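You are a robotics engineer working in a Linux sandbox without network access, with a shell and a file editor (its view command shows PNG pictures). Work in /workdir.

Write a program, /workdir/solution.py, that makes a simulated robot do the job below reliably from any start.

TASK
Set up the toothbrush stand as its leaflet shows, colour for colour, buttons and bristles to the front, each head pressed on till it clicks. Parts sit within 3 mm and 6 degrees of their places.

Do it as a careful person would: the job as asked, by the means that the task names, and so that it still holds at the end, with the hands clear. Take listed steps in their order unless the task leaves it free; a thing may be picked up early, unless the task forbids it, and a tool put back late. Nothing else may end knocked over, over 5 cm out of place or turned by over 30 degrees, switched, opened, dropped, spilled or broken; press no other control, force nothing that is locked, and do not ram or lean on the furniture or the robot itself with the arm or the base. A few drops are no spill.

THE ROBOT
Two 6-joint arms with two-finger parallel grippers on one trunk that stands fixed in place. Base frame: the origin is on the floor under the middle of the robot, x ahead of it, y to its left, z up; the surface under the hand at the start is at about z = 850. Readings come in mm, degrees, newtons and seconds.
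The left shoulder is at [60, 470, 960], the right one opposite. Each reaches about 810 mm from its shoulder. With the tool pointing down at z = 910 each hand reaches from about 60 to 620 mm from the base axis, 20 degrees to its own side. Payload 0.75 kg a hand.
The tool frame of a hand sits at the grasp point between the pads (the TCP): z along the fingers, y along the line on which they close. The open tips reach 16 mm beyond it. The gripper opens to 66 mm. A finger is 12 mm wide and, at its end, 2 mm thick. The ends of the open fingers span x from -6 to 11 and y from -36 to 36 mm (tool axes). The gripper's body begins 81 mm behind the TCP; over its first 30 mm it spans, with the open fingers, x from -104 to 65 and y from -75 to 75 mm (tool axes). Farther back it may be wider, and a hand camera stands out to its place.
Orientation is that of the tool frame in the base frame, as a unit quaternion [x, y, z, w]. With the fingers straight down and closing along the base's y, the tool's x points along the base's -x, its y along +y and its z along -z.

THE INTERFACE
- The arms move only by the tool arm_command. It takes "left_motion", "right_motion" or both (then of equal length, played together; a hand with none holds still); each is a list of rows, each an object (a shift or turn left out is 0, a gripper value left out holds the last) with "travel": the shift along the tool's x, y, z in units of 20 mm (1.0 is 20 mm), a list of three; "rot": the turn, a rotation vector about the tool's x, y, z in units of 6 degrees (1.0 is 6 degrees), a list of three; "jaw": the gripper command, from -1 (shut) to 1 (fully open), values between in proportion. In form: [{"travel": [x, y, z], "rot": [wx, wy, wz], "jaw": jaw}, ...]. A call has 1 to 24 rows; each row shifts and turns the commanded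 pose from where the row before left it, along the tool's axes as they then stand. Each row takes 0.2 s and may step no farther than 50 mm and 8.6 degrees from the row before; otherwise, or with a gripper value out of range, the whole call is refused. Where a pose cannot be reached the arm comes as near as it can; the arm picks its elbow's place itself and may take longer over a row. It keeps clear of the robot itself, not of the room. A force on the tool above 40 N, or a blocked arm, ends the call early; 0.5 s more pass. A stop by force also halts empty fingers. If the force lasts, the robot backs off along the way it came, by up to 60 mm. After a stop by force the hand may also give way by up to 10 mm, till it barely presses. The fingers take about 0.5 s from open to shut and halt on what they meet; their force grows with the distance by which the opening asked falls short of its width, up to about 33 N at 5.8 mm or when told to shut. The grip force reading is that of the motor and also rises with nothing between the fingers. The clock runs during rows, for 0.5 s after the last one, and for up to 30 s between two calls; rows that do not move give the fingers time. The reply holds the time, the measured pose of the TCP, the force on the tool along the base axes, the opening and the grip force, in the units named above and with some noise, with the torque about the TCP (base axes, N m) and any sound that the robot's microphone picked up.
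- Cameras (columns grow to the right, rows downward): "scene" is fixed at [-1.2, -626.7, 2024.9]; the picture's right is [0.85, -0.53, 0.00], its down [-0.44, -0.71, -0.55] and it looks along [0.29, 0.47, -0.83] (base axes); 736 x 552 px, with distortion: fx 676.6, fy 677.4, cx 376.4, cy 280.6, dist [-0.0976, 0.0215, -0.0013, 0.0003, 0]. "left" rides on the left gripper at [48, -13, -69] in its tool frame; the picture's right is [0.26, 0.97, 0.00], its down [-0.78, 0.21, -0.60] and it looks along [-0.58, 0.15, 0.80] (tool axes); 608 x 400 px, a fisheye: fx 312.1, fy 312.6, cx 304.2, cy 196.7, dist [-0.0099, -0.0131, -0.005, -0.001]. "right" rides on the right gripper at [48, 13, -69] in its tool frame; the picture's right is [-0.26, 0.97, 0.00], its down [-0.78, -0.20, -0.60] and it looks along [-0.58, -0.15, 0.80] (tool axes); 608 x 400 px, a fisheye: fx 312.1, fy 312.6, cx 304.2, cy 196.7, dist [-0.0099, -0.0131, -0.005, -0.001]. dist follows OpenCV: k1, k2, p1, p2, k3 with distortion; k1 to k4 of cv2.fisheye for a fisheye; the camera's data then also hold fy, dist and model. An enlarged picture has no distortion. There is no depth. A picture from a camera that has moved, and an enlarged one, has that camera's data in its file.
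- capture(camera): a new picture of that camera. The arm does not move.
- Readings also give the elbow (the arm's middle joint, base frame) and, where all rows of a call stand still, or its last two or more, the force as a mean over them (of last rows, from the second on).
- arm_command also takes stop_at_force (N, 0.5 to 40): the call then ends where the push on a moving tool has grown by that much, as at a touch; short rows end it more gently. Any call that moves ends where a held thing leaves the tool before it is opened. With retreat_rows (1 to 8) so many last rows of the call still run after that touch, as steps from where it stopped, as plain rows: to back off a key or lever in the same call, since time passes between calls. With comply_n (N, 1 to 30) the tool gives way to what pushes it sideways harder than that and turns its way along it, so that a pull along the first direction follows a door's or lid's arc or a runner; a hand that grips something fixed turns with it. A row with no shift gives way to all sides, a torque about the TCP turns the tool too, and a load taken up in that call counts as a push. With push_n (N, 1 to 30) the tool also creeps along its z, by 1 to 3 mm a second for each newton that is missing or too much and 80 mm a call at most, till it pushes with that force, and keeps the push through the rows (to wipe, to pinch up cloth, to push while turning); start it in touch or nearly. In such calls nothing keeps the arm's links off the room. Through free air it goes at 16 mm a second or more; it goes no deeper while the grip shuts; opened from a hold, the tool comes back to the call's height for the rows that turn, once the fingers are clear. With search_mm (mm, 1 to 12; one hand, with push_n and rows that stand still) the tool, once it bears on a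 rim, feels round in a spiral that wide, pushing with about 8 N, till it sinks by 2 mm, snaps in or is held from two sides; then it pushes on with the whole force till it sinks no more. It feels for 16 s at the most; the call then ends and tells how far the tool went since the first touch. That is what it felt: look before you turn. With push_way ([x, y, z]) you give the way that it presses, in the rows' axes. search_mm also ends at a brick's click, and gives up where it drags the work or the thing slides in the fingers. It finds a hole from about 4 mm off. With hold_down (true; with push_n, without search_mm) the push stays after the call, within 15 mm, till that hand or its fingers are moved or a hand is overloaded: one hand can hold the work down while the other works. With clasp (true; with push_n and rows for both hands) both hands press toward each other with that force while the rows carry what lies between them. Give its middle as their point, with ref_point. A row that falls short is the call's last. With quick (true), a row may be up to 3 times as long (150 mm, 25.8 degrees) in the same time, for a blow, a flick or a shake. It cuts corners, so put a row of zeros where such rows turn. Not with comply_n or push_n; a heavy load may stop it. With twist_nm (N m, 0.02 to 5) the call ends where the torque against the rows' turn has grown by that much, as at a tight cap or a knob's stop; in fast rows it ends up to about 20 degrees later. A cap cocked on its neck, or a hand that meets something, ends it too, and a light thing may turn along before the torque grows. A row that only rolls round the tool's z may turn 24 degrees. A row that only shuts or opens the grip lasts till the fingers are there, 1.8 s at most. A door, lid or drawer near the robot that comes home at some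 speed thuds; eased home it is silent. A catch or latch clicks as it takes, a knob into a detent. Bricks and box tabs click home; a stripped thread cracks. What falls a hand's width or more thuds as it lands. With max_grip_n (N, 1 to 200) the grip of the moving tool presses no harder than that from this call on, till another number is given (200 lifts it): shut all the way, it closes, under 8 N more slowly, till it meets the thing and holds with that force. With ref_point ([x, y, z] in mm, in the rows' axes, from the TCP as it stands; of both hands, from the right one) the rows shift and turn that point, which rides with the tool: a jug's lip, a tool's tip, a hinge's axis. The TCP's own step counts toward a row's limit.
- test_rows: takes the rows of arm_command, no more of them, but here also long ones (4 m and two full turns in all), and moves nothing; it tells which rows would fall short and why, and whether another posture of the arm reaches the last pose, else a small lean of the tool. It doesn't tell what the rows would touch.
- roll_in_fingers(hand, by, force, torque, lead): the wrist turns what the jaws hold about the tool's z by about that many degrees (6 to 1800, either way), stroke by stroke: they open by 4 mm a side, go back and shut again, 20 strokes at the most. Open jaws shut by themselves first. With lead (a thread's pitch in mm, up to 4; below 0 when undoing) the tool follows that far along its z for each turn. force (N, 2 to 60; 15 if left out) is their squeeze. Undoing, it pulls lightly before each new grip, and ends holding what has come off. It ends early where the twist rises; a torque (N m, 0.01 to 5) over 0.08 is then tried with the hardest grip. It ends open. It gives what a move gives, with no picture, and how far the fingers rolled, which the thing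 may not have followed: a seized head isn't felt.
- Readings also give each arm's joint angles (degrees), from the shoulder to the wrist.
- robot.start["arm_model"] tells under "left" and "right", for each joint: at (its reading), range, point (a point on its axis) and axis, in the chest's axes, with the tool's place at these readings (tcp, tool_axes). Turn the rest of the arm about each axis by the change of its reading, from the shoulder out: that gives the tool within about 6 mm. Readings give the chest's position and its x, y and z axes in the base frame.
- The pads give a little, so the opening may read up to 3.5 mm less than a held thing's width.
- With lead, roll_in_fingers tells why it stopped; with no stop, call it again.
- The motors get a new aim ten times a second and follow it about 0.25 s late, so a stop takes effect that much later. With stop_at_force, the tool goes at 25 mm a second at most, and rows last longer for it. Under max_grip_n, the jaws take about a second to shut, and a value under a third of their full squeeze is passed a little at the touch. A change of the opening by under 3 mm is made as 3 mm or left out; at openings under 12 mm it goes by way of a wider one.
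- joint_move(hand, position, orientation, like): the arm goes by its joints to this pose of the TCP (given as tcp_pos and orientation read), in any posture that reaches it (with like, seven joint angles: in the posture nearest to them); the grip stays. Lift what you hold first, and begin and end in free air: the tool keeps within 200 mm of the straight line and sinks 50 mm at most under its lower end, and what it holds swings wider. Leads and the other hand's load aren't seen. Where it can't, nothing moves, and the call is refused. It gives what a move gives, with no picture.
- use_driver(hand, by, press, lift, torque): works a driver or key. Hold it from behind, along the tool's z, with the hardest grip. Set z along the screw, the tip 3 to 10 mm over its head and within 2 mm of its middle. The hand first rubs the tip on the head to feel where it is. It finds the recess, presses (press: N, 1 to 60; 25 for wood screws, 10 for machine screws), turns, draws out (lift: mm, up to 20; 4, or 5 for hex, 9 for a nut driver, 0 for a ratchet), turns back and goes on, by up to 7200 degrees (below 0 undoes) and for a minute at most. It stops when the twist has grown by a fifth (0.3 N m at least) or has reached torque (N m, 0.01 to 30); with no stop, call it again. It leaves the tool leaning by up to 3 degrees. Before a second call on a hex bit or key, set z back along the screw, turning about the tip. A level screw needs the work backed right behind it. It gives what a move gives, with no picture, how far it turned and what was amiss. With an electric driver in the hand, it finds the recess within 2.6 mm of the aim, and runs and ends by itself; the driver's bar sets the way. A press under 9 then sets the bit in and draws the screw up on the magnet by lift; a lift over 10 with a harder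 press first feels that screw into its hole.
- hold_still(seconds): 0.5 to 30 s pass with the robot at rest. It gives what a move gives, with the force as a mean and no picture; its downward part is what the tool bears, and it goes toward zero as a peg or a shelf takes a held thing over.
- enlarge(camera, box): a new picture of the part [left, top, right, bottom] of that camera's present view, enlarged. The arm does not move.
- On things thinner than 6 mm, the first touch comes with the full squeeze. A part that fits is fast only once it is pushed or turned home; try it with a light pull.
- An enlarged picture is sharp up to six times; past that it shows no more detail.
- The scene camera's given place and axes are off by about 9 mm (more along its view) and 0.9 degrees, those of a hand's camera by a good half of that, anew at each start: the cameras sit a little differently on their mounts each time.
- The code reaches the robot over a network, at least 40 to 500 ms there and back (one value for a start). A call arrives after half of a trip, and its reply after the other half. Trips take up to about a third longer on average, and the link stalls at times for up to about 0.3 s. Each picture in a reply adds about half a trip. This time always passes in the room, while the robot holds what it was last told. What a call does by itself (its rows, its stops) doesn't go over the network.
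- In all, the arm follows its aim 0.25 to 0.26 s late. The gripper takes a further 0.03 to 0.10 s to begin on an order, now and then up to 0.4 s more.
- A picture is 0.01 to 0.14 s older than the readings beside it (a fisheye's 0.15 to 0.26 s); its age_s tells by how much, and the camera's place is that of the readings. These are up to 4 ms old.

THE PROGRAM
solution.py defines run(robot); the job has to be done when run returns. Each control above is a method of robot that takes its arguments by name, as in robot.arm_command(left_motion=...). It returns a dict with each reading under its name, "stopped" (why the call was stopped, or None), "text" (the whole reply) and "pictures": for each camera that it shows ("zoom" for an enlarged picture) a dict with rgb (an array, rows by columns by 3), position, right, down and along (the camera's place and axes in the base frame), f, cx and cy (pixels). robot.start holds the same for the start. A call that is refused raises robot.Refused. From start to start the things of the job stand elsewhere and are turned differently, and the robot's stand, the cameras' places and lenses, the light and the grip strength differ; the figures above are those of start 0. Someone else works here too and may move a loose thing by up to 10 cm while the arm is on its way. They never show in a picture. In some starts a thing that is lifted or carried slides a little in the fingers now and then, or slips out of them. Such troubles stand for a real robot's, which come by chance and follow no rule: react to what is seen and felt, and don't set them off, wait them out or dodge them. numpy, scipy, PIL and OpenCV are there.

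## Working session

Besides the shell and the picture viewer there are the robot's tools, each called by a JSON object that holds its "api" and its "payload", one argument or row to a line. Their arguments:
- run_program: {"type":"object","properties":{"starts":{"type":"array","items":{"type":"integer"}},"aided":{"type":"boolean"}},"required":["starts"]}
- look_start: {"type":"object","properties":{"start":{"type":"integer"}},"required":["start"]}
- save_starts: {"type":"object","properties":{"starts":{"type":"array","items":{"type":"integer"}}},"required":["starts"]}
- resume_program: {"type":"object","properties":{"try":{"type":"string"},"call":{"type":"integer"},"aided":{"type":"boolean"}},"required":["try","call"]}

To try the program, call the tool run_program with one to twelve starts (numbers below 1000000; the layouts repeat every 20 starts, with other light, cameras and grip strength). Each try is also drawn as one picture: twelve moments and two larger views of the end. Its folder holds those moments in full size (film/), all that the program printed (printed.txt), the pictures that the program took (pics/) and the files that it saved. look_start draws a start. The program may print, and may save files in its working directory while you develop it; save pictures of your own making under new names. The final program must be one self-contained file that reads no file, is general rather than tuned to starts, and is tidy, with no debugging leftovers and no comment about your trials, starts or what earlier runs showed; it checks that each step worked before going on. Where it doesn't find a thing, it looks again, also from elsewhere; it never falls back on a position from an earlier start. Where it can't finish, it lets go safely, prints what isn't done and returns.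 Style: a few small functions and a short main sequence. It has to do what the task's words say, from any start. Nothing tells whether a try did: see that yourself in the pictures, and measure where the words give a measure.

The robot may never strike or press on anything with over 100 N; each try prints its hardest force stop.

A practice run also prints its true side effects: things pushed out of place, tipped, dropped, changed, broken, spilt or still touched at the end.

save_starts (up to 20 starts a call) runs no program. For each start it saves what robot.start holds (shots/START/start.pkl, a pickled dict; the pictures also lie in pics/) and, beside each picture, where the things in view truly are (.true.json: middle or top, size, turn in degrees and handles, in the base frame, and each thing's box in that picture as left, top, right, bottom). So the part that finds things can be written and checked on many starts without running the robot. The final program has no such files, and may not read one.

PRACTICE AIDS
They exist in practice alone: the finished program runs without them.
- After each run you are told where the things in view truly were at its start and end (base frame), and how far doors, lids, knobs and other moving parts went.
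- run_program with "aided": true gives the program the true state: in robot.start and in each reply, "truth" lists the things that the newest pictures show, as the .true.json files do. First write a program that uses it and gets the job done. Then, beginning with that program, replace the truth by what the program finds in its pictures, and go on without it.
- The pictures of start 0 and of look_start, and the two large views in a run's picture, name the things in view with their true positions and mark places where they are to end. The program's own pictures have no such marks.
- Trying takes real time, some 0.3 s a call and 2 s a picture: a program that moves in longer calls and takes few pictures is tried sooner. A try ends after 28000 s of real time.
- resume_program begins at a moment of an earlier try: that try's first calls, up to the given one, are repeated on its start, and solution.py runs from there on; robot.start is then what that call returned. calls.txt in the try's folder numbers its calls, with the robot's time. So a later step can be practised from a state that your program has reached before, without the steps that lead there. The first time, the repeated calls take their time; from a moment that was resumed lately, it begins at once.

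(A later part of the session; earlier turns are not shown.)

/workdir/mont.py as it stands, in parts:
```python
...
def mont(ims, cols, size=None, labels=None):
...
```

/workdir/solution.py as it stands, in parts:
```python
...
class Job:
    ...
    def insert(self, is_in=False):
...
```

{"api": "run_program", "payload": {
  "starts": [331,335,330,321,323,326,328,332,334,337]
}}

```text
start 331: the program ran to its end; ended at 2418 s after 1665 calls; force stops 0; side effects: none; picture: runs/063_start331/film.png
truly, at the start (base frame, mm): toothbrush stand base middle [466.0, 63.0, 869.0], turned -93.0 degrees; brush holder bar middle [320.0, 119.0, 859.0], turned 101.0 degrees; white toothbrush handle middle [394.0, 376.0, 937.0], turned -65.0 degrees; blue ring middle [470.0, 308.0, 865.0], turned -90.0 degrees; bristle cover middle [405.0, -301.0, 867.0], turned 135.0 degrees; black toothbrush handle middle [394.0, 308.0, 937.0], turned -120.0 degrees; yellow ring middle [470.0, 444.0, 865.0], turned -90.0 degrees; bristle cover middle [522.0, -308.0, 867.0], turned 139.0 degrees; pink toothbrush handle middle [394.0, 444.0, 937.0], turned -80.0 degrees; green ring middle [470.0, 376.0, 865.0], turned -90.0 degrees; bristle cover middle [501.0, -190.0, 867.0], turned -116.0 degrees; rinse cup middle [432.0, -128.0, 895.0], turned -19.0 degrees; mint toothpaste tube middle [332.0, -331.0, 917.0], turned -174.0 degrees; purple floss box middle [454.0, -219.0, 879.0], turned 75.0 degrees; sonic brush head middle [323.0, -137.0, 893.0], turned -106.0 degrees; sonic brush head middle [327.0, -198.0, 893.0], turned -71.0 degrees
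truly, at the end (base frame, mm): toothbrush stand base middle [317.0, 59.0, 869.0], turned -93.0 degrees; brush holder bar middle [346.0, 57.0, 881.0], turned 87.0 degrees; white toothbrush handle middle [349.0, 122.0, 954.0], turned -93.0 degrees; blue ring middle [350.0, 122.0, 1012.0], turned -124.0 degrees; bristle cover middle [346.0, 122.0, 1083.0], turned 86.0 degrees; black toothbrush handle middle [346.0, 57.0, 954.0], turned -92.0 degrees; yellow ring middle [345.0, 57.0, 1012.0], turned 139.0 degrees; bristle cover middle [343.0, 59.0, 1083.0], turned 88.0 degrees; pink toothbrush handle middle [343.0, -8.0, 954.0], turned -94.0 degrees; green ring middle [343.0, -8.0, 1012.0], turned -7.0 degrees; bristle cover middle [340.0, -7.0, 1083.0], turned 87.0 degrees; rinse cup middle [293.0, 137.0, 912.0], turned -2.0 degrees; mint toothpaste tube middle [287.0, 61.0, 934.0], turned -93.0 degrees; purple floss box middle [284.0, -15.0, 896.0], turned 88.0 degrees; sonic brush head middle [347.0, 122.0, 1055.0], turned -94.0 degrees; sonic brush head middle [344.0, 57.0, 1055.0], turned -92.0 degrees
Once more: the cover has moved.
The stand is set up.

start 335: the program ran to its end; ended at 2297 s after 1553 calls; force stops 0; side effects: none; picture: runs/063_start335/film.png
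truly, at the start (base frame, mm): toothbrush stand base middle [422.0, -93.0, 869.0], turned -59.0 degrees; brush holder bar middle [316.0, 196.0, 864.0], turned -93.0 degrees; white toothbrush handle middle [389.0, 183.0, 937.0], turned -68.0 degrees; blue ring middle [462.0, 111.0, 865.0], turned -93.0 degrees; bristle cover middle [403.0, -308.0, 867.0], turned 41.0 degrees; black toothbrush handle middle [386.0, 115.0, 937.0], turned -123.0 degrees; yellow ring middle [469.0, 247.0, 865.0], turned -93.0 degrees; bristle cover middle [357.0, -341.0, 867.0], turned 150.0 degrees; pink toothbrush handle middle [393.0, 251.0, 937.0], turned -83.0 degrees; green ring middle [465.0, 179.0, 865.0], turned -93.0 degrees; bristle cover middle [407.0, -376.0, 867.0], turned 85.0 degrees; rinse cup middle [472.0, -330.0, 895.0], turned -90.0 degrees; mint toothpaste tube middle [397.0, -510.0, 917.0], turned 140.0 degrees; sonic brush head middle [316.0, -321.0, 893.0], turned -110.0 degrees; sonic brush head middle [316.0, -382.0, 893.0], turned -75.0 degrees; sonic brush head middle [317.0, -443.0, 893.0], turned -50.0 degrees
truly, at the end (base frame, mm): toothbrush stand base middle [312.0, -88.0, 869.0], turned -93.0 degrees; brush holder bar middle [341.0, -90.0, 881.0], turned -93.0 degrees; white toothbrush handle middle [345.0, -24.0, 954.0], turned -91.0 degrees; blue ring middle [344.0, -24.0, 1012.0], turned 161.0 degrees; bristle cover middle [338.0, -89.0, 1083.0], turned 177.0 degrees; black toothbrush handle middle [340.0, -89.0, 954.0], turned -91.0 degrees; yellow ring middle [340.0, -89.0, 1012.0], turned -62.0 degrees; bristle cover middle [342.0, -24.0, 1083.0], turned 89.0 degrees; pink toothbrush handle middle [337.0, -155.0, 954.0], turned -92.0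 degrees; green ring middle [337.0, -154.0, 1012.0], turned -56.0 degrees; bristle cover middle [334.0, -156.0, 1083.0], turned 176.0 degrees; rinse cup middle [289.0, -8.0, 912.0], turned -74.0 degrees; mint toothpaste tube middle [283.0, -86.0, 934.0], turned 85.0 degrees; purple floss box middle [278.0, -161.0, 896.0], turned 87.0 degrees; sonic brush head middle [343.0, -24.0, 1055.0], turned -92.0 degrees; sonic brush head middle [335.0, -154.0, 1055.0], turned -95.0 degrees
Once more: the cover doesn't go in.
The stand is set up.

start 330: the program ran to its end; ended at 3651 s after 2720 calls; force stops 0; side effects: none; picture: runs/063_start330/film.png
truly, at the start (base frame, mm): toothbrush stand base middle [523.0, 18.0, 869.0], turned 92.0 degrees; brush holder bar middle [381.0, 32.0, 859.0], turned 72.0 degrees; white toothbrush handle middle [442.0, 270.0, 937.0], turned -65.0 degrees; blue ring middle [518.0, 202.0, 865.0], turned -90.0 degrees; bristle cover middle [462.0, -247.0, 867.0], turned 179.0 degrees; black toothbrush handle middle [442.0, 202.0, 937.0], turned -120.0 degrees; yellow ring middle [518.0, 338.0, 865.0], turned -90.0 degrees; bristle cover middle [408.0, -292.0, 867.0], turned 164.0 degrees; pink toothbrush handle middle [442.0, 338.0, 937.0], turned -80.0 degrees; green ring middle [518.0, 270.0, 865.0], turned -90.0 degrees; bristle cover middle [354.0, -413.0, 867.0], turned 71.0 degrees; rinse cup middle [523.0, -244.0, 895.0], turned -99.0 degrees; mint toothpaste tube middle [472.0, -332.0, 917.0], turned -14.0 degrees; purple floss box middle [417.0, -331.0, 879.0], turned 167.0 degrees; sonic brush head middle [371.0, -210.0, 893.0], turned -119.0 degrees; sonic brush head middle [361.0, -271.0, 893.0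], turned -84.0 degrees
truly, at the end (base frame, mm): toothbrush stand base middle [372.0, -14.0, 869.0], turned -90.0 degrees; brush holder bar middle [400.0, -14.0, 881.0], turned 89.0 degrees; white toothbrush handle middle [401.0, 51.0, 954.0], turned -87.0 degrees; blue ring middle [400.0, 51.0, 1012.0], turned 171.0 degrees; bristle cover middle [397.0, -15.0, 1083.0], turned -89.0 degrees; black toothbrush handle middle [400.0, -15.0, 954.0], turned -91.0 degrees; yellow ring middle [400.0, -15.0, 1012.0], turned 17.0 degrees; bristle cover middle [397.0, -81.0, 1083.0], turned 0.0 degrees; pink toothbrush handle middle [400.0, -80.0, 954.0], turned -88.0 degrees; green ring middle [400.0, -80.0, 1012.0], turned -11.0 degrees; bristle cover middle [398.0, 51.0, 1083.0], turned 5.0 degrees; rinse cup middle [343.0, 64.0, 912.0], turned -79.0 degrees; mint toothpaste tube middle [343.0, -14.0, 934.0], turned -89.0 degrees; purple floss box middle [341.0, -90.0, 896.0], turned -90.0 degrees; sonic brush head middle [399.0, 51.0, 1055.0], turned -84.0 degrees; sonic brush head middle [398.0, -80.0, 1055.0], turned -90.0 degrees
Once more: the cover doesn't go in.
Once more: the cover doesn't go in.
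Once more: the cover has turned in the fingers.
The stand is set up.

start 321: the program ran to its end; ended at 2320 s after 1693 calls; force stops 0; side effects: none; picture: runs/063_start321/film.png
truly, at the start (base frame, mm): toothbrush stand base middle [393.0, -8.0, 869.0], turned 17.0 degrees; brush holder bar middle [316.0, 264.0, 864.0], turned -92.0 degrees; white toothbrush handle middle [389.0, 252.0, 937.0], turned -67.0 degrees; blue ring middle [463.0, 181.0, 865.0], turned -92.0 degrees; bristle cover middle [359.0, -325.0, 867.0], turned -98.0 degrees; black toothbrush handle middle [387.0, 184.0, 937.0], turned -122.0 degrees; yellow ring middle [467.0, 317.0, 865.0], turned -92.0 degrees; bristle cover middle [338.0, -386.0, 867.0], turned 114.0 degrees; pink toothbrush handle middle [391.0, 320.0, 937.0], turned -82.0 degrees; green ring middle [465.0, 249.0, 865.0], turned -92.0 degrees; bristle cover middle [467.0, -428.0, 867.0], turned 16.0 degrees; rinse cup middle [460.0, -237.0, 895.0], turned -92.0 degrees; mint toothpaste tube middle [407.0, -394.0, 917.0], turned 133.0 degrees; purple floss box middle [299.0, -427.0, 879.0], turned -175.0 degrees; sonic brush head middle [305.0, -224.0, 893.0], turned -112.0 degrees; sonic brush head middle [303.0, -285.0, 893.0], turned -77.0 degrees
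truly, at the end (base frame, mm): toothbrush stand base middle [310.0, -19.0, 869.0], turned -89.0 degrees; brush holder bar middle [338.0, -18.0, 881.0], turned -90.0 degrees; white toothbrush handle middle [338.0, 47.0, 954.0], turned -90.0 degrees; blue ring middle [338.0, 47.0, 1012.0], turned -119.0 degrees; bristle cover middle [336.0, -17.0, 1083.0], turned -90.0 degrees; black toothbrush handle middle [338.0, -18.0, 954.0], turned -89.0 degrees; yellow ring middle [338.0, -18.0, 1012.0], turned -28.0 degrees; bristle cover middle [337.0, -83.0, 1083.0], turned -89.0 degrees; pink toothbrush handle middle [339.0, -83.0, 954.0], turned -88.0 degrees; green ring middle [339.0, -82.0, 1012.0], turned -75.0 degrees; bristle cover middle [335.0, 47.0, 1083.0], turned 2.0 degrees; rinse cup middle [280.0, 58.0, 912.0], turned -71.0 degrees; mint toothpaste tube middle [281.0, -19.0, 934.0], turned 92.0 degrees; purple floss box middle [281.0, -93.0, 896.0], turned 91.0 degrees; sonic brush head middle [336.0, 47.0, 1055.0], turned -87.0 degrees; sonic brush head middle [337.0, -18.0, 1055.0], turned -90.0 degrees
Once more: the bar has slipped out.
Once more: the bar has slipped out.
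The stand is set up.

start 323: the program ran to its end; ended at 2163 s after 1594 calls; force stops 0; side effects: none; picture: runs/063_start323/film.png
truly, at the start (base frame, mm): toothbrush stand base middle [438.0, -42.0, 869.0], turned 163.0 degrees; brush holder bar middle [360.0, 235.0, 864.0], turned -92.0 degrees; white toothbrush handle middle [434.0, 223.0, 937.0], turned -67.0 degrees; bristle cover middle [438.0, -272.0, 867.0], turned -90.0 degrees; black toothbrush handle middle [432.0, 155.0, 937.0], turned -122.0 degrees; yellow ring middle [512.0, 289.0, 865.0], turned -92.0 degrees; bristle cover middle [411.0, -341.0, 867.0], turned 35.0 degrees; pink toothbrush handle middle [436.0, 291.0, 937.0], turned -82.0 degrees; green ring middle [510.0, 221.0, 865.0], turned -92.0 degrees; bristle cover middle [353.0, -452.0, 867.0], turned 140.0 degrees; rinse cup middle [515.0, -288.0, 895.0], turned -49.0 degrees; mint toothpaste tube middle [522.0, -365.0, 917.0], turned -90.0 degrees; purple floss box middle [446.0, -461.0, 879.0], turned -76.0 degrees; sonic brush head middle [366.0, -271.0, 893.0], turned -110.0 degrees; sonic brush head middle [366.0, -332.0, 893.0], turned -75.0 degrees; sonic brush head middle [367.0, -393.0, 893.0], turned -50.0 degrees
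truly, at the end (base frame, mm): toothbrush stand base middle [358.0, -39.0, 869.0], turned -92.0 degrees; brush holder bar middle [387.0, -40.0, 881.0], turned -92.0 degrees; white toothbrush handle middle [389.0, 25.0, 954.0], turned -91.0 degrees; blue ring middle [389.0, 25.0, 1012.0], turned -114.0 degrees; bristle cover middle [381.0, -106.0, 1083.0], turned -2.0 degrees; black toothbrush handle middle [387.0, -40.0, 954.0], turned -91.0 degrees; yellow ring middle [386.0, -40.0, 1012.0], turned 8.0 degrees; bristle cover middle [384.0, -41.0, 1083.0], turned 180.0 degrees; pink toothbrush handle middle [384.0, -105.0, 954.0], turned -93.0 degrees; green ring middle [384.0, -105.0, 1012.0], turned -68.0 degrees; bristle cover middle [386.0, 26.0, 1083.0], turned 178.0 degrees; rinse cup middle [333.0, 40.0, 912.0], turned -22.0 degrees; mint toothpaste tube middle [329.0, -38.0, 934.0], turned -93.0 degrees; purple floss box middle [326.0, -113.0, 896.0], turned 88.0 degrees; sonic brush head middle [388.0, 25.0, 1055.0], turned -91.0 degrees; sonic brush head middle [382.0, -105.0, 1055.0], turned -92.0 degrees
The stand is set up.

start 326: the program ran to its end; ended at 1916 s after 1434 calls; force stops 0; side effects: none; picture: runs/063_start326/film.png
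truly, at the start (base frame, mm): toothbrush stand base middle [446.0, 58.0, 869.0], turned -180.0 degrees; brush holder bar middle [369.0, 292.0, 864.0], turned -88.0 degrees; white toothbrush handle middle [443.0, 285.0, 937.0], turned -63.0 degrees; blue ring middle [522.0, 220.0, 865.0], turned -88.0 degrees; bristle cover middle [537.0, -354.0, 867.0], turned -105.0 degrees; black toothbrush handle middle [446.0, 217.0, 937.0], turned -118.0 degrees; yellow ring middle [516.0, 356.0, 865.0], turned -88.0 degrees; bristle cover middle [413.0, -226.0, 867.0], turned 27.0 degrees; pink toothbrush handle middle [440.0, 353.0, 937.0], turned -78.0 degrees; green ring middle [519.0, 288.0, 865.0], turned -88.0 degrees; bristle cover middle [439.0, -397.0, 867.0], turned -17.0 degrees; rinse cup middle [502.0, -217.0, 895.0], turned -85.0 degrees; mint toothpaste tube middle [510.0, -302.0, 917.0], turned -85.0 degrees; purple floss box middle [483.0, -363.0, 879.0], turned -49.0 degrees; sonic brush head middle [346.0, -224.0, 893.0], turned -105.0 degrees; sonic brush head middle [352.0, -284.0, 893.0], turned -70.0 degrees
truly, at the end (base frame, mm): toothbrush stand base middle [374.0, -20.0, 869.0], turned -85.0 degrees; brush holder bar middle [402.0, -17.0, 881.0], turned -85.0 degrees; white toothbrush handle middle [396.0, 48.0, 954.0], turned -85.0 degrees; blue ring middle [396.0, 48.0, 1012.0], turned -91.0 degrees; bristle cover middle [405.0, -83.0, 1083.0], turned 96.0 degrees; black toothbrush handle middle [402.0, -17.0, 954.0], turned -85.0 degrees; yellow ring middle [402.0, -17.0, 1012.0], turned -83.0 degrees; bristle cover middle [399.0, -19.0, 1083.0], turned -177.0 degrees; pink toothbrush handle middle [407.0, -82.0, 954.0], turned -84.0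 degrees; green ring middle [408.0, -81.0, 1012.0], turned -43.0 degrees; bristle cover middle [393.0, 48.0, 1083.0], turned 6.0 degrees; rinse cup middle [337.0, 55.0, 912.0], turned -69.0 degrees; mint toothpaste tube middle [343.0, -21.0, 934.0], turned -85.0 degrees; purple floss box middle [350.0, -97.0, 896.0], turned 94.0 degrees; sonic brush head middle [406.0, -82.0, 1055.0], turned -84.0 degrees; sonic brush head middle [400.0, -17.0, 1055.0], turned -87.0 degrees
The stand is set up.

start 328: the program ran to its end; ended at 2128 s after 1600 calls; force stops 0; side effects: none; picture: runs/063_start328/film.png
truly, at the start (base frame, mm): toothbrush stand base middle [456.0, -4.0, 869.0], turned 14.0 degrees; brush holder bar middle [367.0, 305.0, 864.0], turned -89.0 degrees; white toothbrush handle middle [442.0, 297.0, 937.0], turned -64.0 degrees; blue ring middle [519.0, 230.0, 865.0], turned -89.0 degrees; bristle cover middle [431.0, -213.0, 867.0], turned -69.0 degrees; black toothbrush handle middle [443.0, 229.0, 937.0], turned -119.0 degrees; yellow ring middle [516.0, 366.0, 865.0], turned -89.0 degrees; bristle cover middle [409.0, -258.0, 867.0], turned -177.0 degrees; pink toothbrush handle middle [440.0, 365.0, 937.0], turned -79.0 degrees; green ring middle [518.0, 298.0, 865.0], turned -89.0 degrees; bristle cover middle [458.0, -307.0, 867.0], turned 120.0 degrees; rinse cup middle [535.0, -152.0, 895.0], turned 171.0 degrees; mint toothpaste tube middle [519.0, -254.0, 917.0], turned -86.0 degrees; purple floss box middle [539.0, -315.0, 879.0], turned 4.0 degrees; sonic brush head middle [358.0, -171.0, 893.0], turned -106.0 degrees; sonic brush head middle [362.0, -232.0, 893.0], turned -71.0 degrees
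truly, at the end (base frame, mm): toothbrush stand base middle [369.0, 24.0, 869.0], turned -84.0 degrees; brush holder bar middle [398.0, 27.0, 881.0], turned -84.0 degrees; white toothbrush handle middle [390.0, 92.0, 954.0], turned -85.0 degrees; blue ring middle [390.0, 92.0, 1012.0], turned -102.0 degrees; bristle cover middle [387.0, 91.0, 1083.0], turned 96.0 degrees; black toothbrush handle middle [398.0, 27.0, 954.0], turned -86.0 degrees; yellow ring middle [398.0, 27.0, 1012.0], turned -45.0 degrees; bristle cover middle [395.0, 26.0, 1083.0], turned -82.0 degrees; pink toothbrush handle middle [404.0, -37.0, 954.0], turned -81.0 degrees; green ring middle [404.0, -37.0, 1012.0], turned -70.0 degrees; bristle cover middle [401.0, -38.0, 1083.0], turned -82.0 degrees; rinse cup middle [332.0, 99.0, 912.0], turned 176.0 degrees; mint toothpaste tube middle [340.0, 21.0, 934.0], turned -85.0 degrees; purple floss box middle [347.0, -54.0, 896.0], turned -84.0 degrees; sonic brush head middle [396.0, 27.0, 1055.0], turned -83.0 degrees; sonic brush head middle [403.0, -37.0, 1055.0], turned -82.0 degrees
The stand is set up.

start 332: the program ran to its end; ended at 2156 s after 1391 calls; force stops 0; side effects: none; picture: runs/063_start332/film.png
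truly, at the start (base frame, mm): toothbrush stand base middle [390.0, 86.0, 869.0], turned 10.0 degrees; brush holder bar middle [314.0, 315.0, 864.0], turned 92.0 degrees; white toothbrush handle middle [394.0, 330.0, 937.0], turned -62.0 degrees; blue ring middle [474.0, 266.0, 865.0], turned -87.0 degrees; bristle cover middle [409.0, -179.0, 867.0], turned 21.0 degrees; black toothbrush handle middle [398.0, 262.0, 937.0], turned -117.0 degrees; yellow ring middle [466.0, 402.0, 865.0], turned -87.0 degrees; bristle cover middle [356.0, -152.0, 867.0], turned -97.0 degrees; pink toothbrush handle middle [391.0, 398.0, 937.0], turned -77.0 degrees; green ring middle [470.0, 334.0, 865.0], turned -87.0 degrees; bristle cover middle [345.0, -373.0, 867.0], turned 28.0 degrees; rinse cup middle [472.0, -180.0, 895.0], turned -90.0 degrees; mint toothpaste tube middle [506.0, -254.0, 917.0], turned 130.0 degrees; purple floss box middle [436.0, -343.0, 879.0], turned 106.0 degrees; sonic brush head middle [316.0, -171.0, 893.0], turned -110.0 degrees; sonic brush head middle [316.0, -232.0, 893.0], turned -75.0 degrees
truly, at the end (base frame, mm): toothbrush stand base middle [313.0, 25.0, 869.0], turned -87.0 degrees; brush holder bar middle [341.0, 26.0, 881.0], turned 93.0 degrees; white toothbrush handle middle [338.0, 91.0, 954.0], turned -85.0 degrees; blue ring middle [338.0, 91.0, 1012.0], turned -125.0 degrees; bristle cover middle [342.0, -38.0, 1083.0], turned 92.0 degrees; black toothbrush handle middle [341.0, 26.0, 954.0], turned -86.0 degrees; yellow ring middle [341.0, 26.0, 1012.0], turned -42.0 degrees; bristle cover middle [335.0, 90.0, 1083.0], turned 4.0 degrees; pink toothbrush handle middle [345.0, -38.0, 954.0], turned -87.0 degrees; green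 ring middle [346.0, -38.0, 1012.0], turned -60.0 degrees; bristle cover middle [338.0, 27.0, 1083.0], turned 2.0 degrees; rinse cup middle [280.0, 101.0, 912.0], turned -75.0 degrees; mint toothpaste tube middle [284.0, 23.0, 934.0], turned 94.0 degrees; purple floss box middle [288.0, -52.0, 896.0], turned 94.0 degrees; sonic brush head middle [336.0, 91.0, 1055.0], turned -86.0 degrees; sonic brush head middle [344.0, -38.0, 1055.0], turned -88.0 degrees
The stand is set up.

start 334: the program ran to its end; ended at 1993 s after 1446 calls; force stops 0; side effects: none; picture: runs/063_start334/film.png
truly, at the start (base frame, mm): toothbrush stand base middle [437.0, -2.0, 869.0], turned 12.0 degrees; brush holder bar middle [361.0, 347.0, 864.0], turned -91.0 degrees; white toothbrush handle middle [434.0, 336.0, 937.0], turned -66.0 degrees; blue ring middle [509.0, 266.0, 865.0], turned -91.0 degrees; bristle cover middle [440.0, -159.0, 867.0], turned 19.0 degrees; black toothbrush handle middle [433.0, 268.0, 937.0], turned -121.0 degrees; yellow ring middle [512.0, 402.0, 865.0], turned -91.0 degrees; bristle cover middle [422.0, -222.0, 867.0], turned 84.0 degrees; pink toothbrush handle middle [436.0, 404.0, 937.0], turned -81.0 degrees; green ring middle [510.0, 334.0, 865.0], turned -91.0 degrees; bristle cover middle [528.0, -239.0, 867.0], turned -3.0 degrees; rinse cup middle [522.0, -187.0, 895.0], turned -93.0 degrees; mint toothpaste tube middle [439.0, -369.0, 917.0], turned 71.0 degrees; purple floss box middle [511.0, -330.0, 879.0], turned -50.0 degrees; sonic brush head middle [367.0, -171.0, 893.0], turned -113.0 degrees; sonic brush head middle [364.0, -232.0, 893.0], turned -78.0 degrees
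truly, at the end (base frame, mm): toothbrush stand base middle [361.0, 30.0, 869.0], turned -91.0 degrees; brush holder bar middle [389.0, 30.0, 881.0], turned -91.0 degrees; white toothbrush handle middle [390.0, 95.0, 954.0], turned -90.0 degrees; blue ring middle [390.0, 94.0, 1012.0], turned 142.0 degrees; black toothbrush handle middle [389.0, 29.0, 954.0], turned -93.0 degrees; yellow ring middle [389.0, 30.0, 1012.0], turned 152.0 degrees; bristle cover middle [386.0, 30.0, 1083.0], turned 179.0 degrees; pink toothbrush handle middle [388.0, -35.0, 954.0], turned -91.0 degrees; green ring middle [388.0, -35.0, 1012.0], turned -79.0 degrees; bristle cover middle [387.0, 95.0, 1083.0], turned -2.0 degrees; rinse cup middle [334.0, 110.0, 912.0], turned -62.0 degrees; mint toothpaste tube middle [331.0, 30.0, 934.0], turned 88.0 degrees; purple floss box middle [329.0, -44.0, 896.0], turned 89.0 degrees; sonic brush head middle [388.0, 95.0, 1055.0], turned -92.0 degrees; sonic brush head middle [386.0, -35.0, 1055.0], turned -92.0 degrees; sonic brush head middle [387.0, 29.0, 1055.0], turned -92.0 degrees
The stand is set up.

start 337: the program ran to its end; ended at 2738 s after 1786 calls; force stops 0; side effects: none; picture: runs/063_start337/film.png
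truly, at the start (base frame, mm): toothbrush stand base middle [425.0, -14.0, 869.0], turned 109.0 degrees; brush holder bar middle [361.0, 277.0, 864.0], turned -93.0 degrees; white toothbrush handle middle [434.0, 263.0, 937.0], turned -68.0 degrees; blue ring middle [506.0, 191.0, 865.0], turned -93.0 degrees; bristle cover middle [444.0, -212.0, 867.0], turned -92.0 degrees; black toothbrush handle middle [431.0, 195.0, 937.0], turned -123.0 degrees; yellow ring middle [514.0, 327.0, 865.0], turned -93.0 degrees; bristle cover middle [409.0, -336.0, 867.0], turned 45.0 degrees; pink toothbrush handle middle [438.0, 331.0, 937.0], turned -83.0 degrees; green ring middle [510.0, 259.0, 865.0], turned -93.0 degrees; bristle cover middle [606.0, -327.0, 860.0], turned 178.0 degrees; rinse cup middle [507.0, -233.0, 895.0], turned -42.0 degrees; mint toothpaste tube middle [455.0, -397.0, 917.0], turned -17.0 degrees; purple floss box middle [528.0, -388.0, 879.0], turned 61.0 degrees; sonic brush head middle [372.0, -209.0, 893.0], turned -112.0 degrees; sonic brush head middle [370.0, -270.0, 893.0], turned -77.0 degrees
truly, at the end (base frame, mm): toothbrush stand base middle [357.0, -13.0, 869.0], turned -87.0 degrees; brush holder bar middle [386.0, -11.0, 881.0], turned -87.0 degrees; white toothbrush handle middle [383.0, 54.0, 954.0], turned -87.0 degrees; blue ring middle [383.0, 54.0, 1012.0], turned -128.0 degrees; bristle cover middle [380.0, 53.0, 1083.0], turned 2.0 degrees; black toothbrush handle middle [386.0, -11.0, 954.0], turned -89.0 degrees; yellow ring middle [386.0, -12.0, 1012.0], turned 8.0 degrees; bristle cover middle [383.0, -12.0, 1083.0], turned -179.0 degrees; pink toothbrush handle middle [389.0, -77.0, 954.0], turned -86.0 degrees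; green ring middle [389.0, -77.0, 1012.0], turned 104.0 degrees; bristle cover middle [386.0, -76.0, 1083.0], turned -87.0 degrees; rinse cup middle [324.0, 64.0, 912.0], turned -19.0 degrees; mint toothpaste tube middle [327.0, -14.0, 934.0], turned 92.0 degrees; purple floss box middle [330.0, -89.0, 896.0], turned 92.0 degrees; sonic brush head middle [381.0, 54.0, 1055.0], turned -88.0 degrees; sonic brush head middle [387.0, -77.0, 1055.0], turned -88.0 degrees
The stand is set up.
```

```bash
cd /workdir && cmp solution.py tmp/solution_062.py && cmp solution.py runs/063_start330/solution.py && echo same; cat dev/judge.py; head -2 tmp/end055.txt; cat > tmp/end063.txt <<'EOF'
331:B 317 59 869 -93;bar 346 57 881 87;w 349 122 954 -93;b 350 122 1012 -124;c 346 122 1083 86;k 346 57 954 -92;y 345 57 1012 139;c 343 59 1083 88;p 343 -8 954 -94;g 343 -8 1012 -7;c 340 -7 1083 87;cup 293 137 912 -2;t 287 61 934 -93;f 284 -15 896 88;h 347 122 1055 -94;h 344 57 1055 -92
335:B 312 -88 869 -93;bar 341 -90 881 -93;w 345 -24 954 -91;b 344 -24 1012 161;c 338 -89 1083 177;k 340 -89 954 -91;y 340 -89 1012 -62;c 342 -24 1083 89;p 337 -155 954 -92;g 337 -154 1012 -56;c 334 -156 1083 176;cup 289 -8 912 -74;t 283 -86 934 85;f 278 -161 896 87;h 343 -24 1055 -92;h 335 -154 1055 -95
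330:B 372 -14 869 -90;bar 400 -14 881 89;w 401 51 954 -87;b 400 51 1012 171;c 397 -15 1083 -89;k 400 -15 954 -91;y 400 -15 1012 17;c 397 -81 1083 0;p 400 -80 954 -88;g 400 -80 1012 -11;c 398 51 1083 5;cup 343 64 912 -79;t 343 -14 934 -89;f 341 -90 896 -90;h 399 51 1055 -84;h 398 -80 1055 -90
321:B 310 -19 869 -89;bar 338 -18 881 -90;w 338 47 954 -90;b 338 47 1012 -119;c 336 -17 1083 -90;k 338 -18 954 -89;y 338 -18 1012 -28;c 337 -83 1083 -89;p 339 -83 954 -88;g 339 -82 1012 -75;c 335 47 1083 2;cup 280 58 912 -71;t 281 -19 934 92;f 281 -93 896 91;h 336 47 1055 -87;h 337 -18 1055 -90
323:B 358 -39 869 -92;bar 387 -40 881 -92;w 389 25 954 -91;b 389 25 1012 -114;c 381 -106 1083 -2;k 387 -40 954 -91;y 386 -40 1012 8;c 384 -41 1083 180;p 384 -105 954 -93;g 384 -105 1012 -68;c 386 26 1083 178;cup 333 40 912 -22;t 329 -38 934 -93;f 326 -113 896 88;h 388 25 1055 -91;h 382 -105 1055 -92
326:B 374 -20 869 -85;bar 402 -17 881 -85;w 396 48 954 -85;b 396 48 1012 -91;c 405 -83 1083 96;k 402 -17 954 -85;y 402 -17 1012 -83;c 399 -19 1083 -177;p 407 -82 954 -84;g 408 -81 1012 -43;c 393 48 1083 6;cup 337 55 912 -69;t 343 -21 934 -85;f 350 -97 896 94;h 406 -82 1055 -84;h 400 -17 1055 -87
328:B 369 24 869 -84;bar 398 27 881 -84;w 390 92 954 -85;b 390 92 1012 -102;c 387 91 1083 96;k 398 27 954 -86;y 398 27 1012 -45;c 395 26 1083 -82;p 404 -37 954 -81;g 404 -37 1012 -70;c 401 -38 1083 -82;cup 332 99 912 176;t 340 21 934 -85;f 347 -54 896 -84;h 396 27 1055 -83;h 403 -37 1055 -82
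332:B 313 25 869 -87;bar 341 26 881 93;w 338 91 954 -85;b 338 91 1012 -125;c 342 -38 1083 92;k 341 26 954 -86;y 341 26 1012 -42;c 335 90 1083 4;p 345 -38 954 -87;g 346 -38 1012 -60;c 338 27 1083 2;cup 280 101 912 -75;t 284 23 934 94;f 288 -52 896 94;h 336 91 1055 -86;h 344 -38 1055 -88
334:B 361 30 869 -91;bar 389 30 881 -91;w 390 95 954 -90;b 390 94 1012 142;k 389 29 954 -93;y 389 30 1012 152;c 386 30 1083 179;p 388 -35 954 -91;g 388 -35 1012 -79;c 387 95 1083 -2;cup 334 110 912 -62;t 331 30 934 88;f 329 -44 896 89;h 388 95 1055 -92;h 386 -35 1055 -92;h 387 29 1055 -92
337:B 357 -13 869 -87;bar 386 -11 881 -87;w 383 54 954 -87;b 383 54 1012 -128;c 380 53 1083 2;k 386 -11 954 -89;y 386 -12 1012 8;c 383 -12 1083 -179;p 389 -77 954 -86;g 389 -77 1012 104;c 386 -76 1083 -87;cup 324 64 912 -19;t 327 -14 934 92;f 330 -89 896 92;h 381 54 1055 -88;h 387 -77 1055 -88
EOF
python dev/judge.py tmp/end063.txt; python - <<'EOF'
import cv2,sys
sys.path.insert(0,'/workdir'); from mont import mont
S=[331,335,330,321,323,326,328,332,334,337]
cv2.imwrite('/workdir/tmp/ends.png',mont([sorted(__import__('glob').glob(f'/workdir/runs/063_start{s}/film/*.png'))[-1] for s in S],4,480,S))
EOF
```

```text
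same
"judges transcribed true end poses: name x y z yaw; ..."
import sys,numpy as np
W=lambda a,p:(a+p/2)%p-p/2
PL=dict(bar=[(0,27.9,881)],w=[(-65,27.9,954)],k=[(0,27.9,954)],p=[(65,27.9,954)],b=[(-65,27.9,1012.4)],y=[(0,27.9,1012.4)],g=[(65,27.9,1012.4)],
  h=[(x,26.2,1055) for x in(-65,0,65)],c=[(x,25,1083) for x in(-65,0,65)],cup=[(-78,-28.9,912)],t=[(0,-30,934)],f=[(75,-30,896)])
PER=dict(bar=180,w=360,k=360,p=360,h=360,c=90,t=180,f=180)
for line in open(sys.argv[1]):
    s,rest=line.split(':'); items=[i.split() for i in rest.split(';')]; B=np.array(items[0][1:],float); a=np.radians(B[3]); R=np.array([[np.cos(a),np.sin(a),0],[-np.sin(a),np.cos(a),0],[0,0,1]])
    d,t=[],[]
    for n,*v in items[1:]:
        v=np.array(v,float); p=R@(v[:3]-[B[0],B[1],0]); d.append((min(np.linalg.norm(p-q) for q in PL[n]),n))
        if n in PER: t.append((abs(W(v[3]-B[3],PER[n])),n))
    print(s,'worst mm',[(round(x,1),n) for x,n in sorted(d)[::-1][:3]],'worst deg',sorted(t)[::-1][:3])
201:B 315 -19 869 -97;bar 343 -23 881 -97;w 351 42 954 -97;b 351 42 1012 0;c 340 -22 1083 -6;k 343 -22 954 -95;y 343 -22 1012 0;c 333 -85 1083 -98;p 335 -87 954 -98;g 335 -87 1012 0;c 349 43 1083 -7;cup 297 62 912 0;t 286 -16 934 84;f 277 -89 896 82;h 350 42 1055 -97;h 342 -22 1055 -96
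206:B 371 -21 869 -91;bar 399 -21 881 -91;w 400 44 954 -91;b 400 44 1012 0;c 396 -84 1083 179;k 399 -20 954 -91;y 398 -20 1012 0;c 396 -19 1083 88;p 398 -85 954 -92;g 398 -85 1012 0;c 398 43 1083 -1;cup 343 58 912 0;t 341 -21 934 89;f 341 -95 896 89;h 396 -85 1055 -91;h 397 -20 1055 -92
331 worst mm [(np.float64(1.8), 'b'), (np.float64(1.7), 'g'), (np.float64(1.7), 'c')] worst deg [(np.float64(1.0), 'p'), (np.float64(1.0), 'k'), (np.float64(1.0), 'h')]
335 worst mm [(np.float64(1.9), 'cup'), (np.float64(1.8), 'c'), (np.float64(1.8), 'w')] worst deg [(np.float64(2.0), 'w'), (np.float64(2.0), 't'), (np.float64(2.0), 'k')]
330 worst mm [(np.float64(2.0), 'c'), (np.float64(1.4), 'f'), (np.float64(1.1), 'w')] worst deg [(np.float64(6.0), 'h'), (np.float64(5.0), 'c'), (np.float64(3.0), 'w')]
321 worst mm [(np.float64(1.9), 'c'), (np.float64(1.6), 'g'), (np.float64(1.5), 'f')] worst deg [(np.float64(2.0), 'h'), (np.float64(1.0), 'w'), (np.float64(1.0), 't')]
323 worst mm [(np.float64(1.5), 'h'), (np.float64(1.5), 'c'), (np.float64(1.2), 'c')] worst deg [(np.float64(2.0), 'c'), (np.float64(1.0), 'w'), (np.float64(1.0), 't')]
326 worst mm [(np.float64(2.0), 't'), (np.float64(1.5), 'g'), (np.float64(1.4), 'cup')] worst deg [(np.float64(2.0), 'h'), (np.float64(2.0), 'c'), (np.float64(1.0), 'p')]
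328 worst mm [(np.float64(1.5), 'h'), (np.float64(1.3), 'y'), (np.float64(1.3), 'c')] worst deg [(np.float64(3.0), 'p'), (np.float64(2.0), 'k'), (np.float64(2.0), 'h')]
332 worst mm [(np.float64(1.8), 'g'), (np.float64(1.5), 'h'), (np.float64(1.3), 'c')] worst deg [(np.float64(2.0), 'w'), (np.float64(1.0), 't'), (np.float64(1.0), 'k')]
334 worst mm [(np.float64(1.6), 'cup'), (np.float64(0.8), 'f'), (np.float64(0.7), 'g')] worst deg [(np.float64(2.0), 'k'), (np.float64(1.0), 'w'), (np.float64(1.0), 't')]
337 worst mm [(np.float64(1.7), 'b'), (np.float64(1.7), 'w'), (np.float64(1.5), 'c')] worst deg [(np.float64(2.0), 'k'), (np.float64(2.0), 'c'), (np.float64(1.0), 't')]
```

View /workdir/runs/063_start334/film.png

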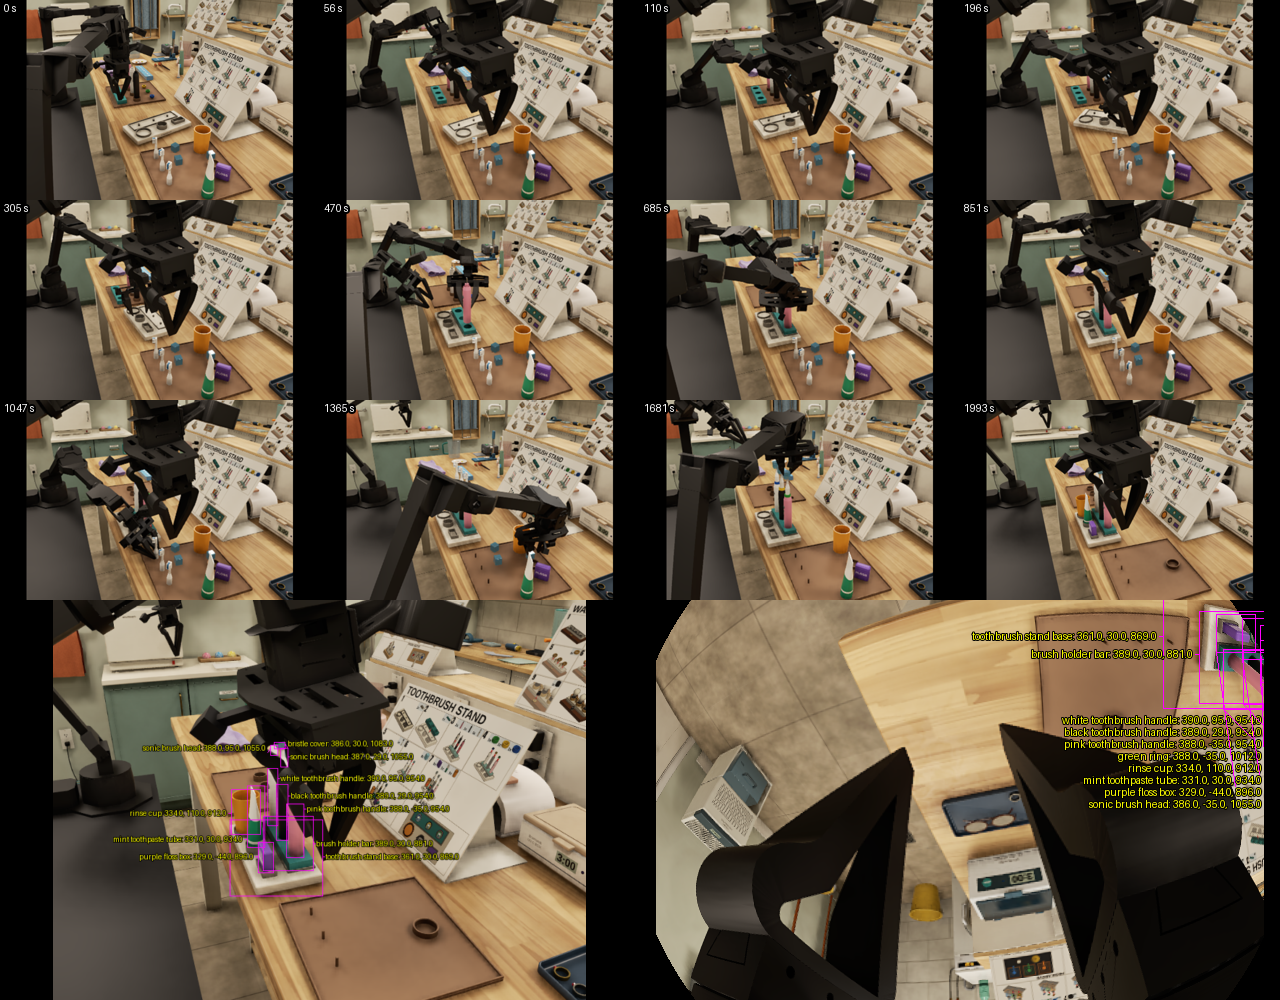

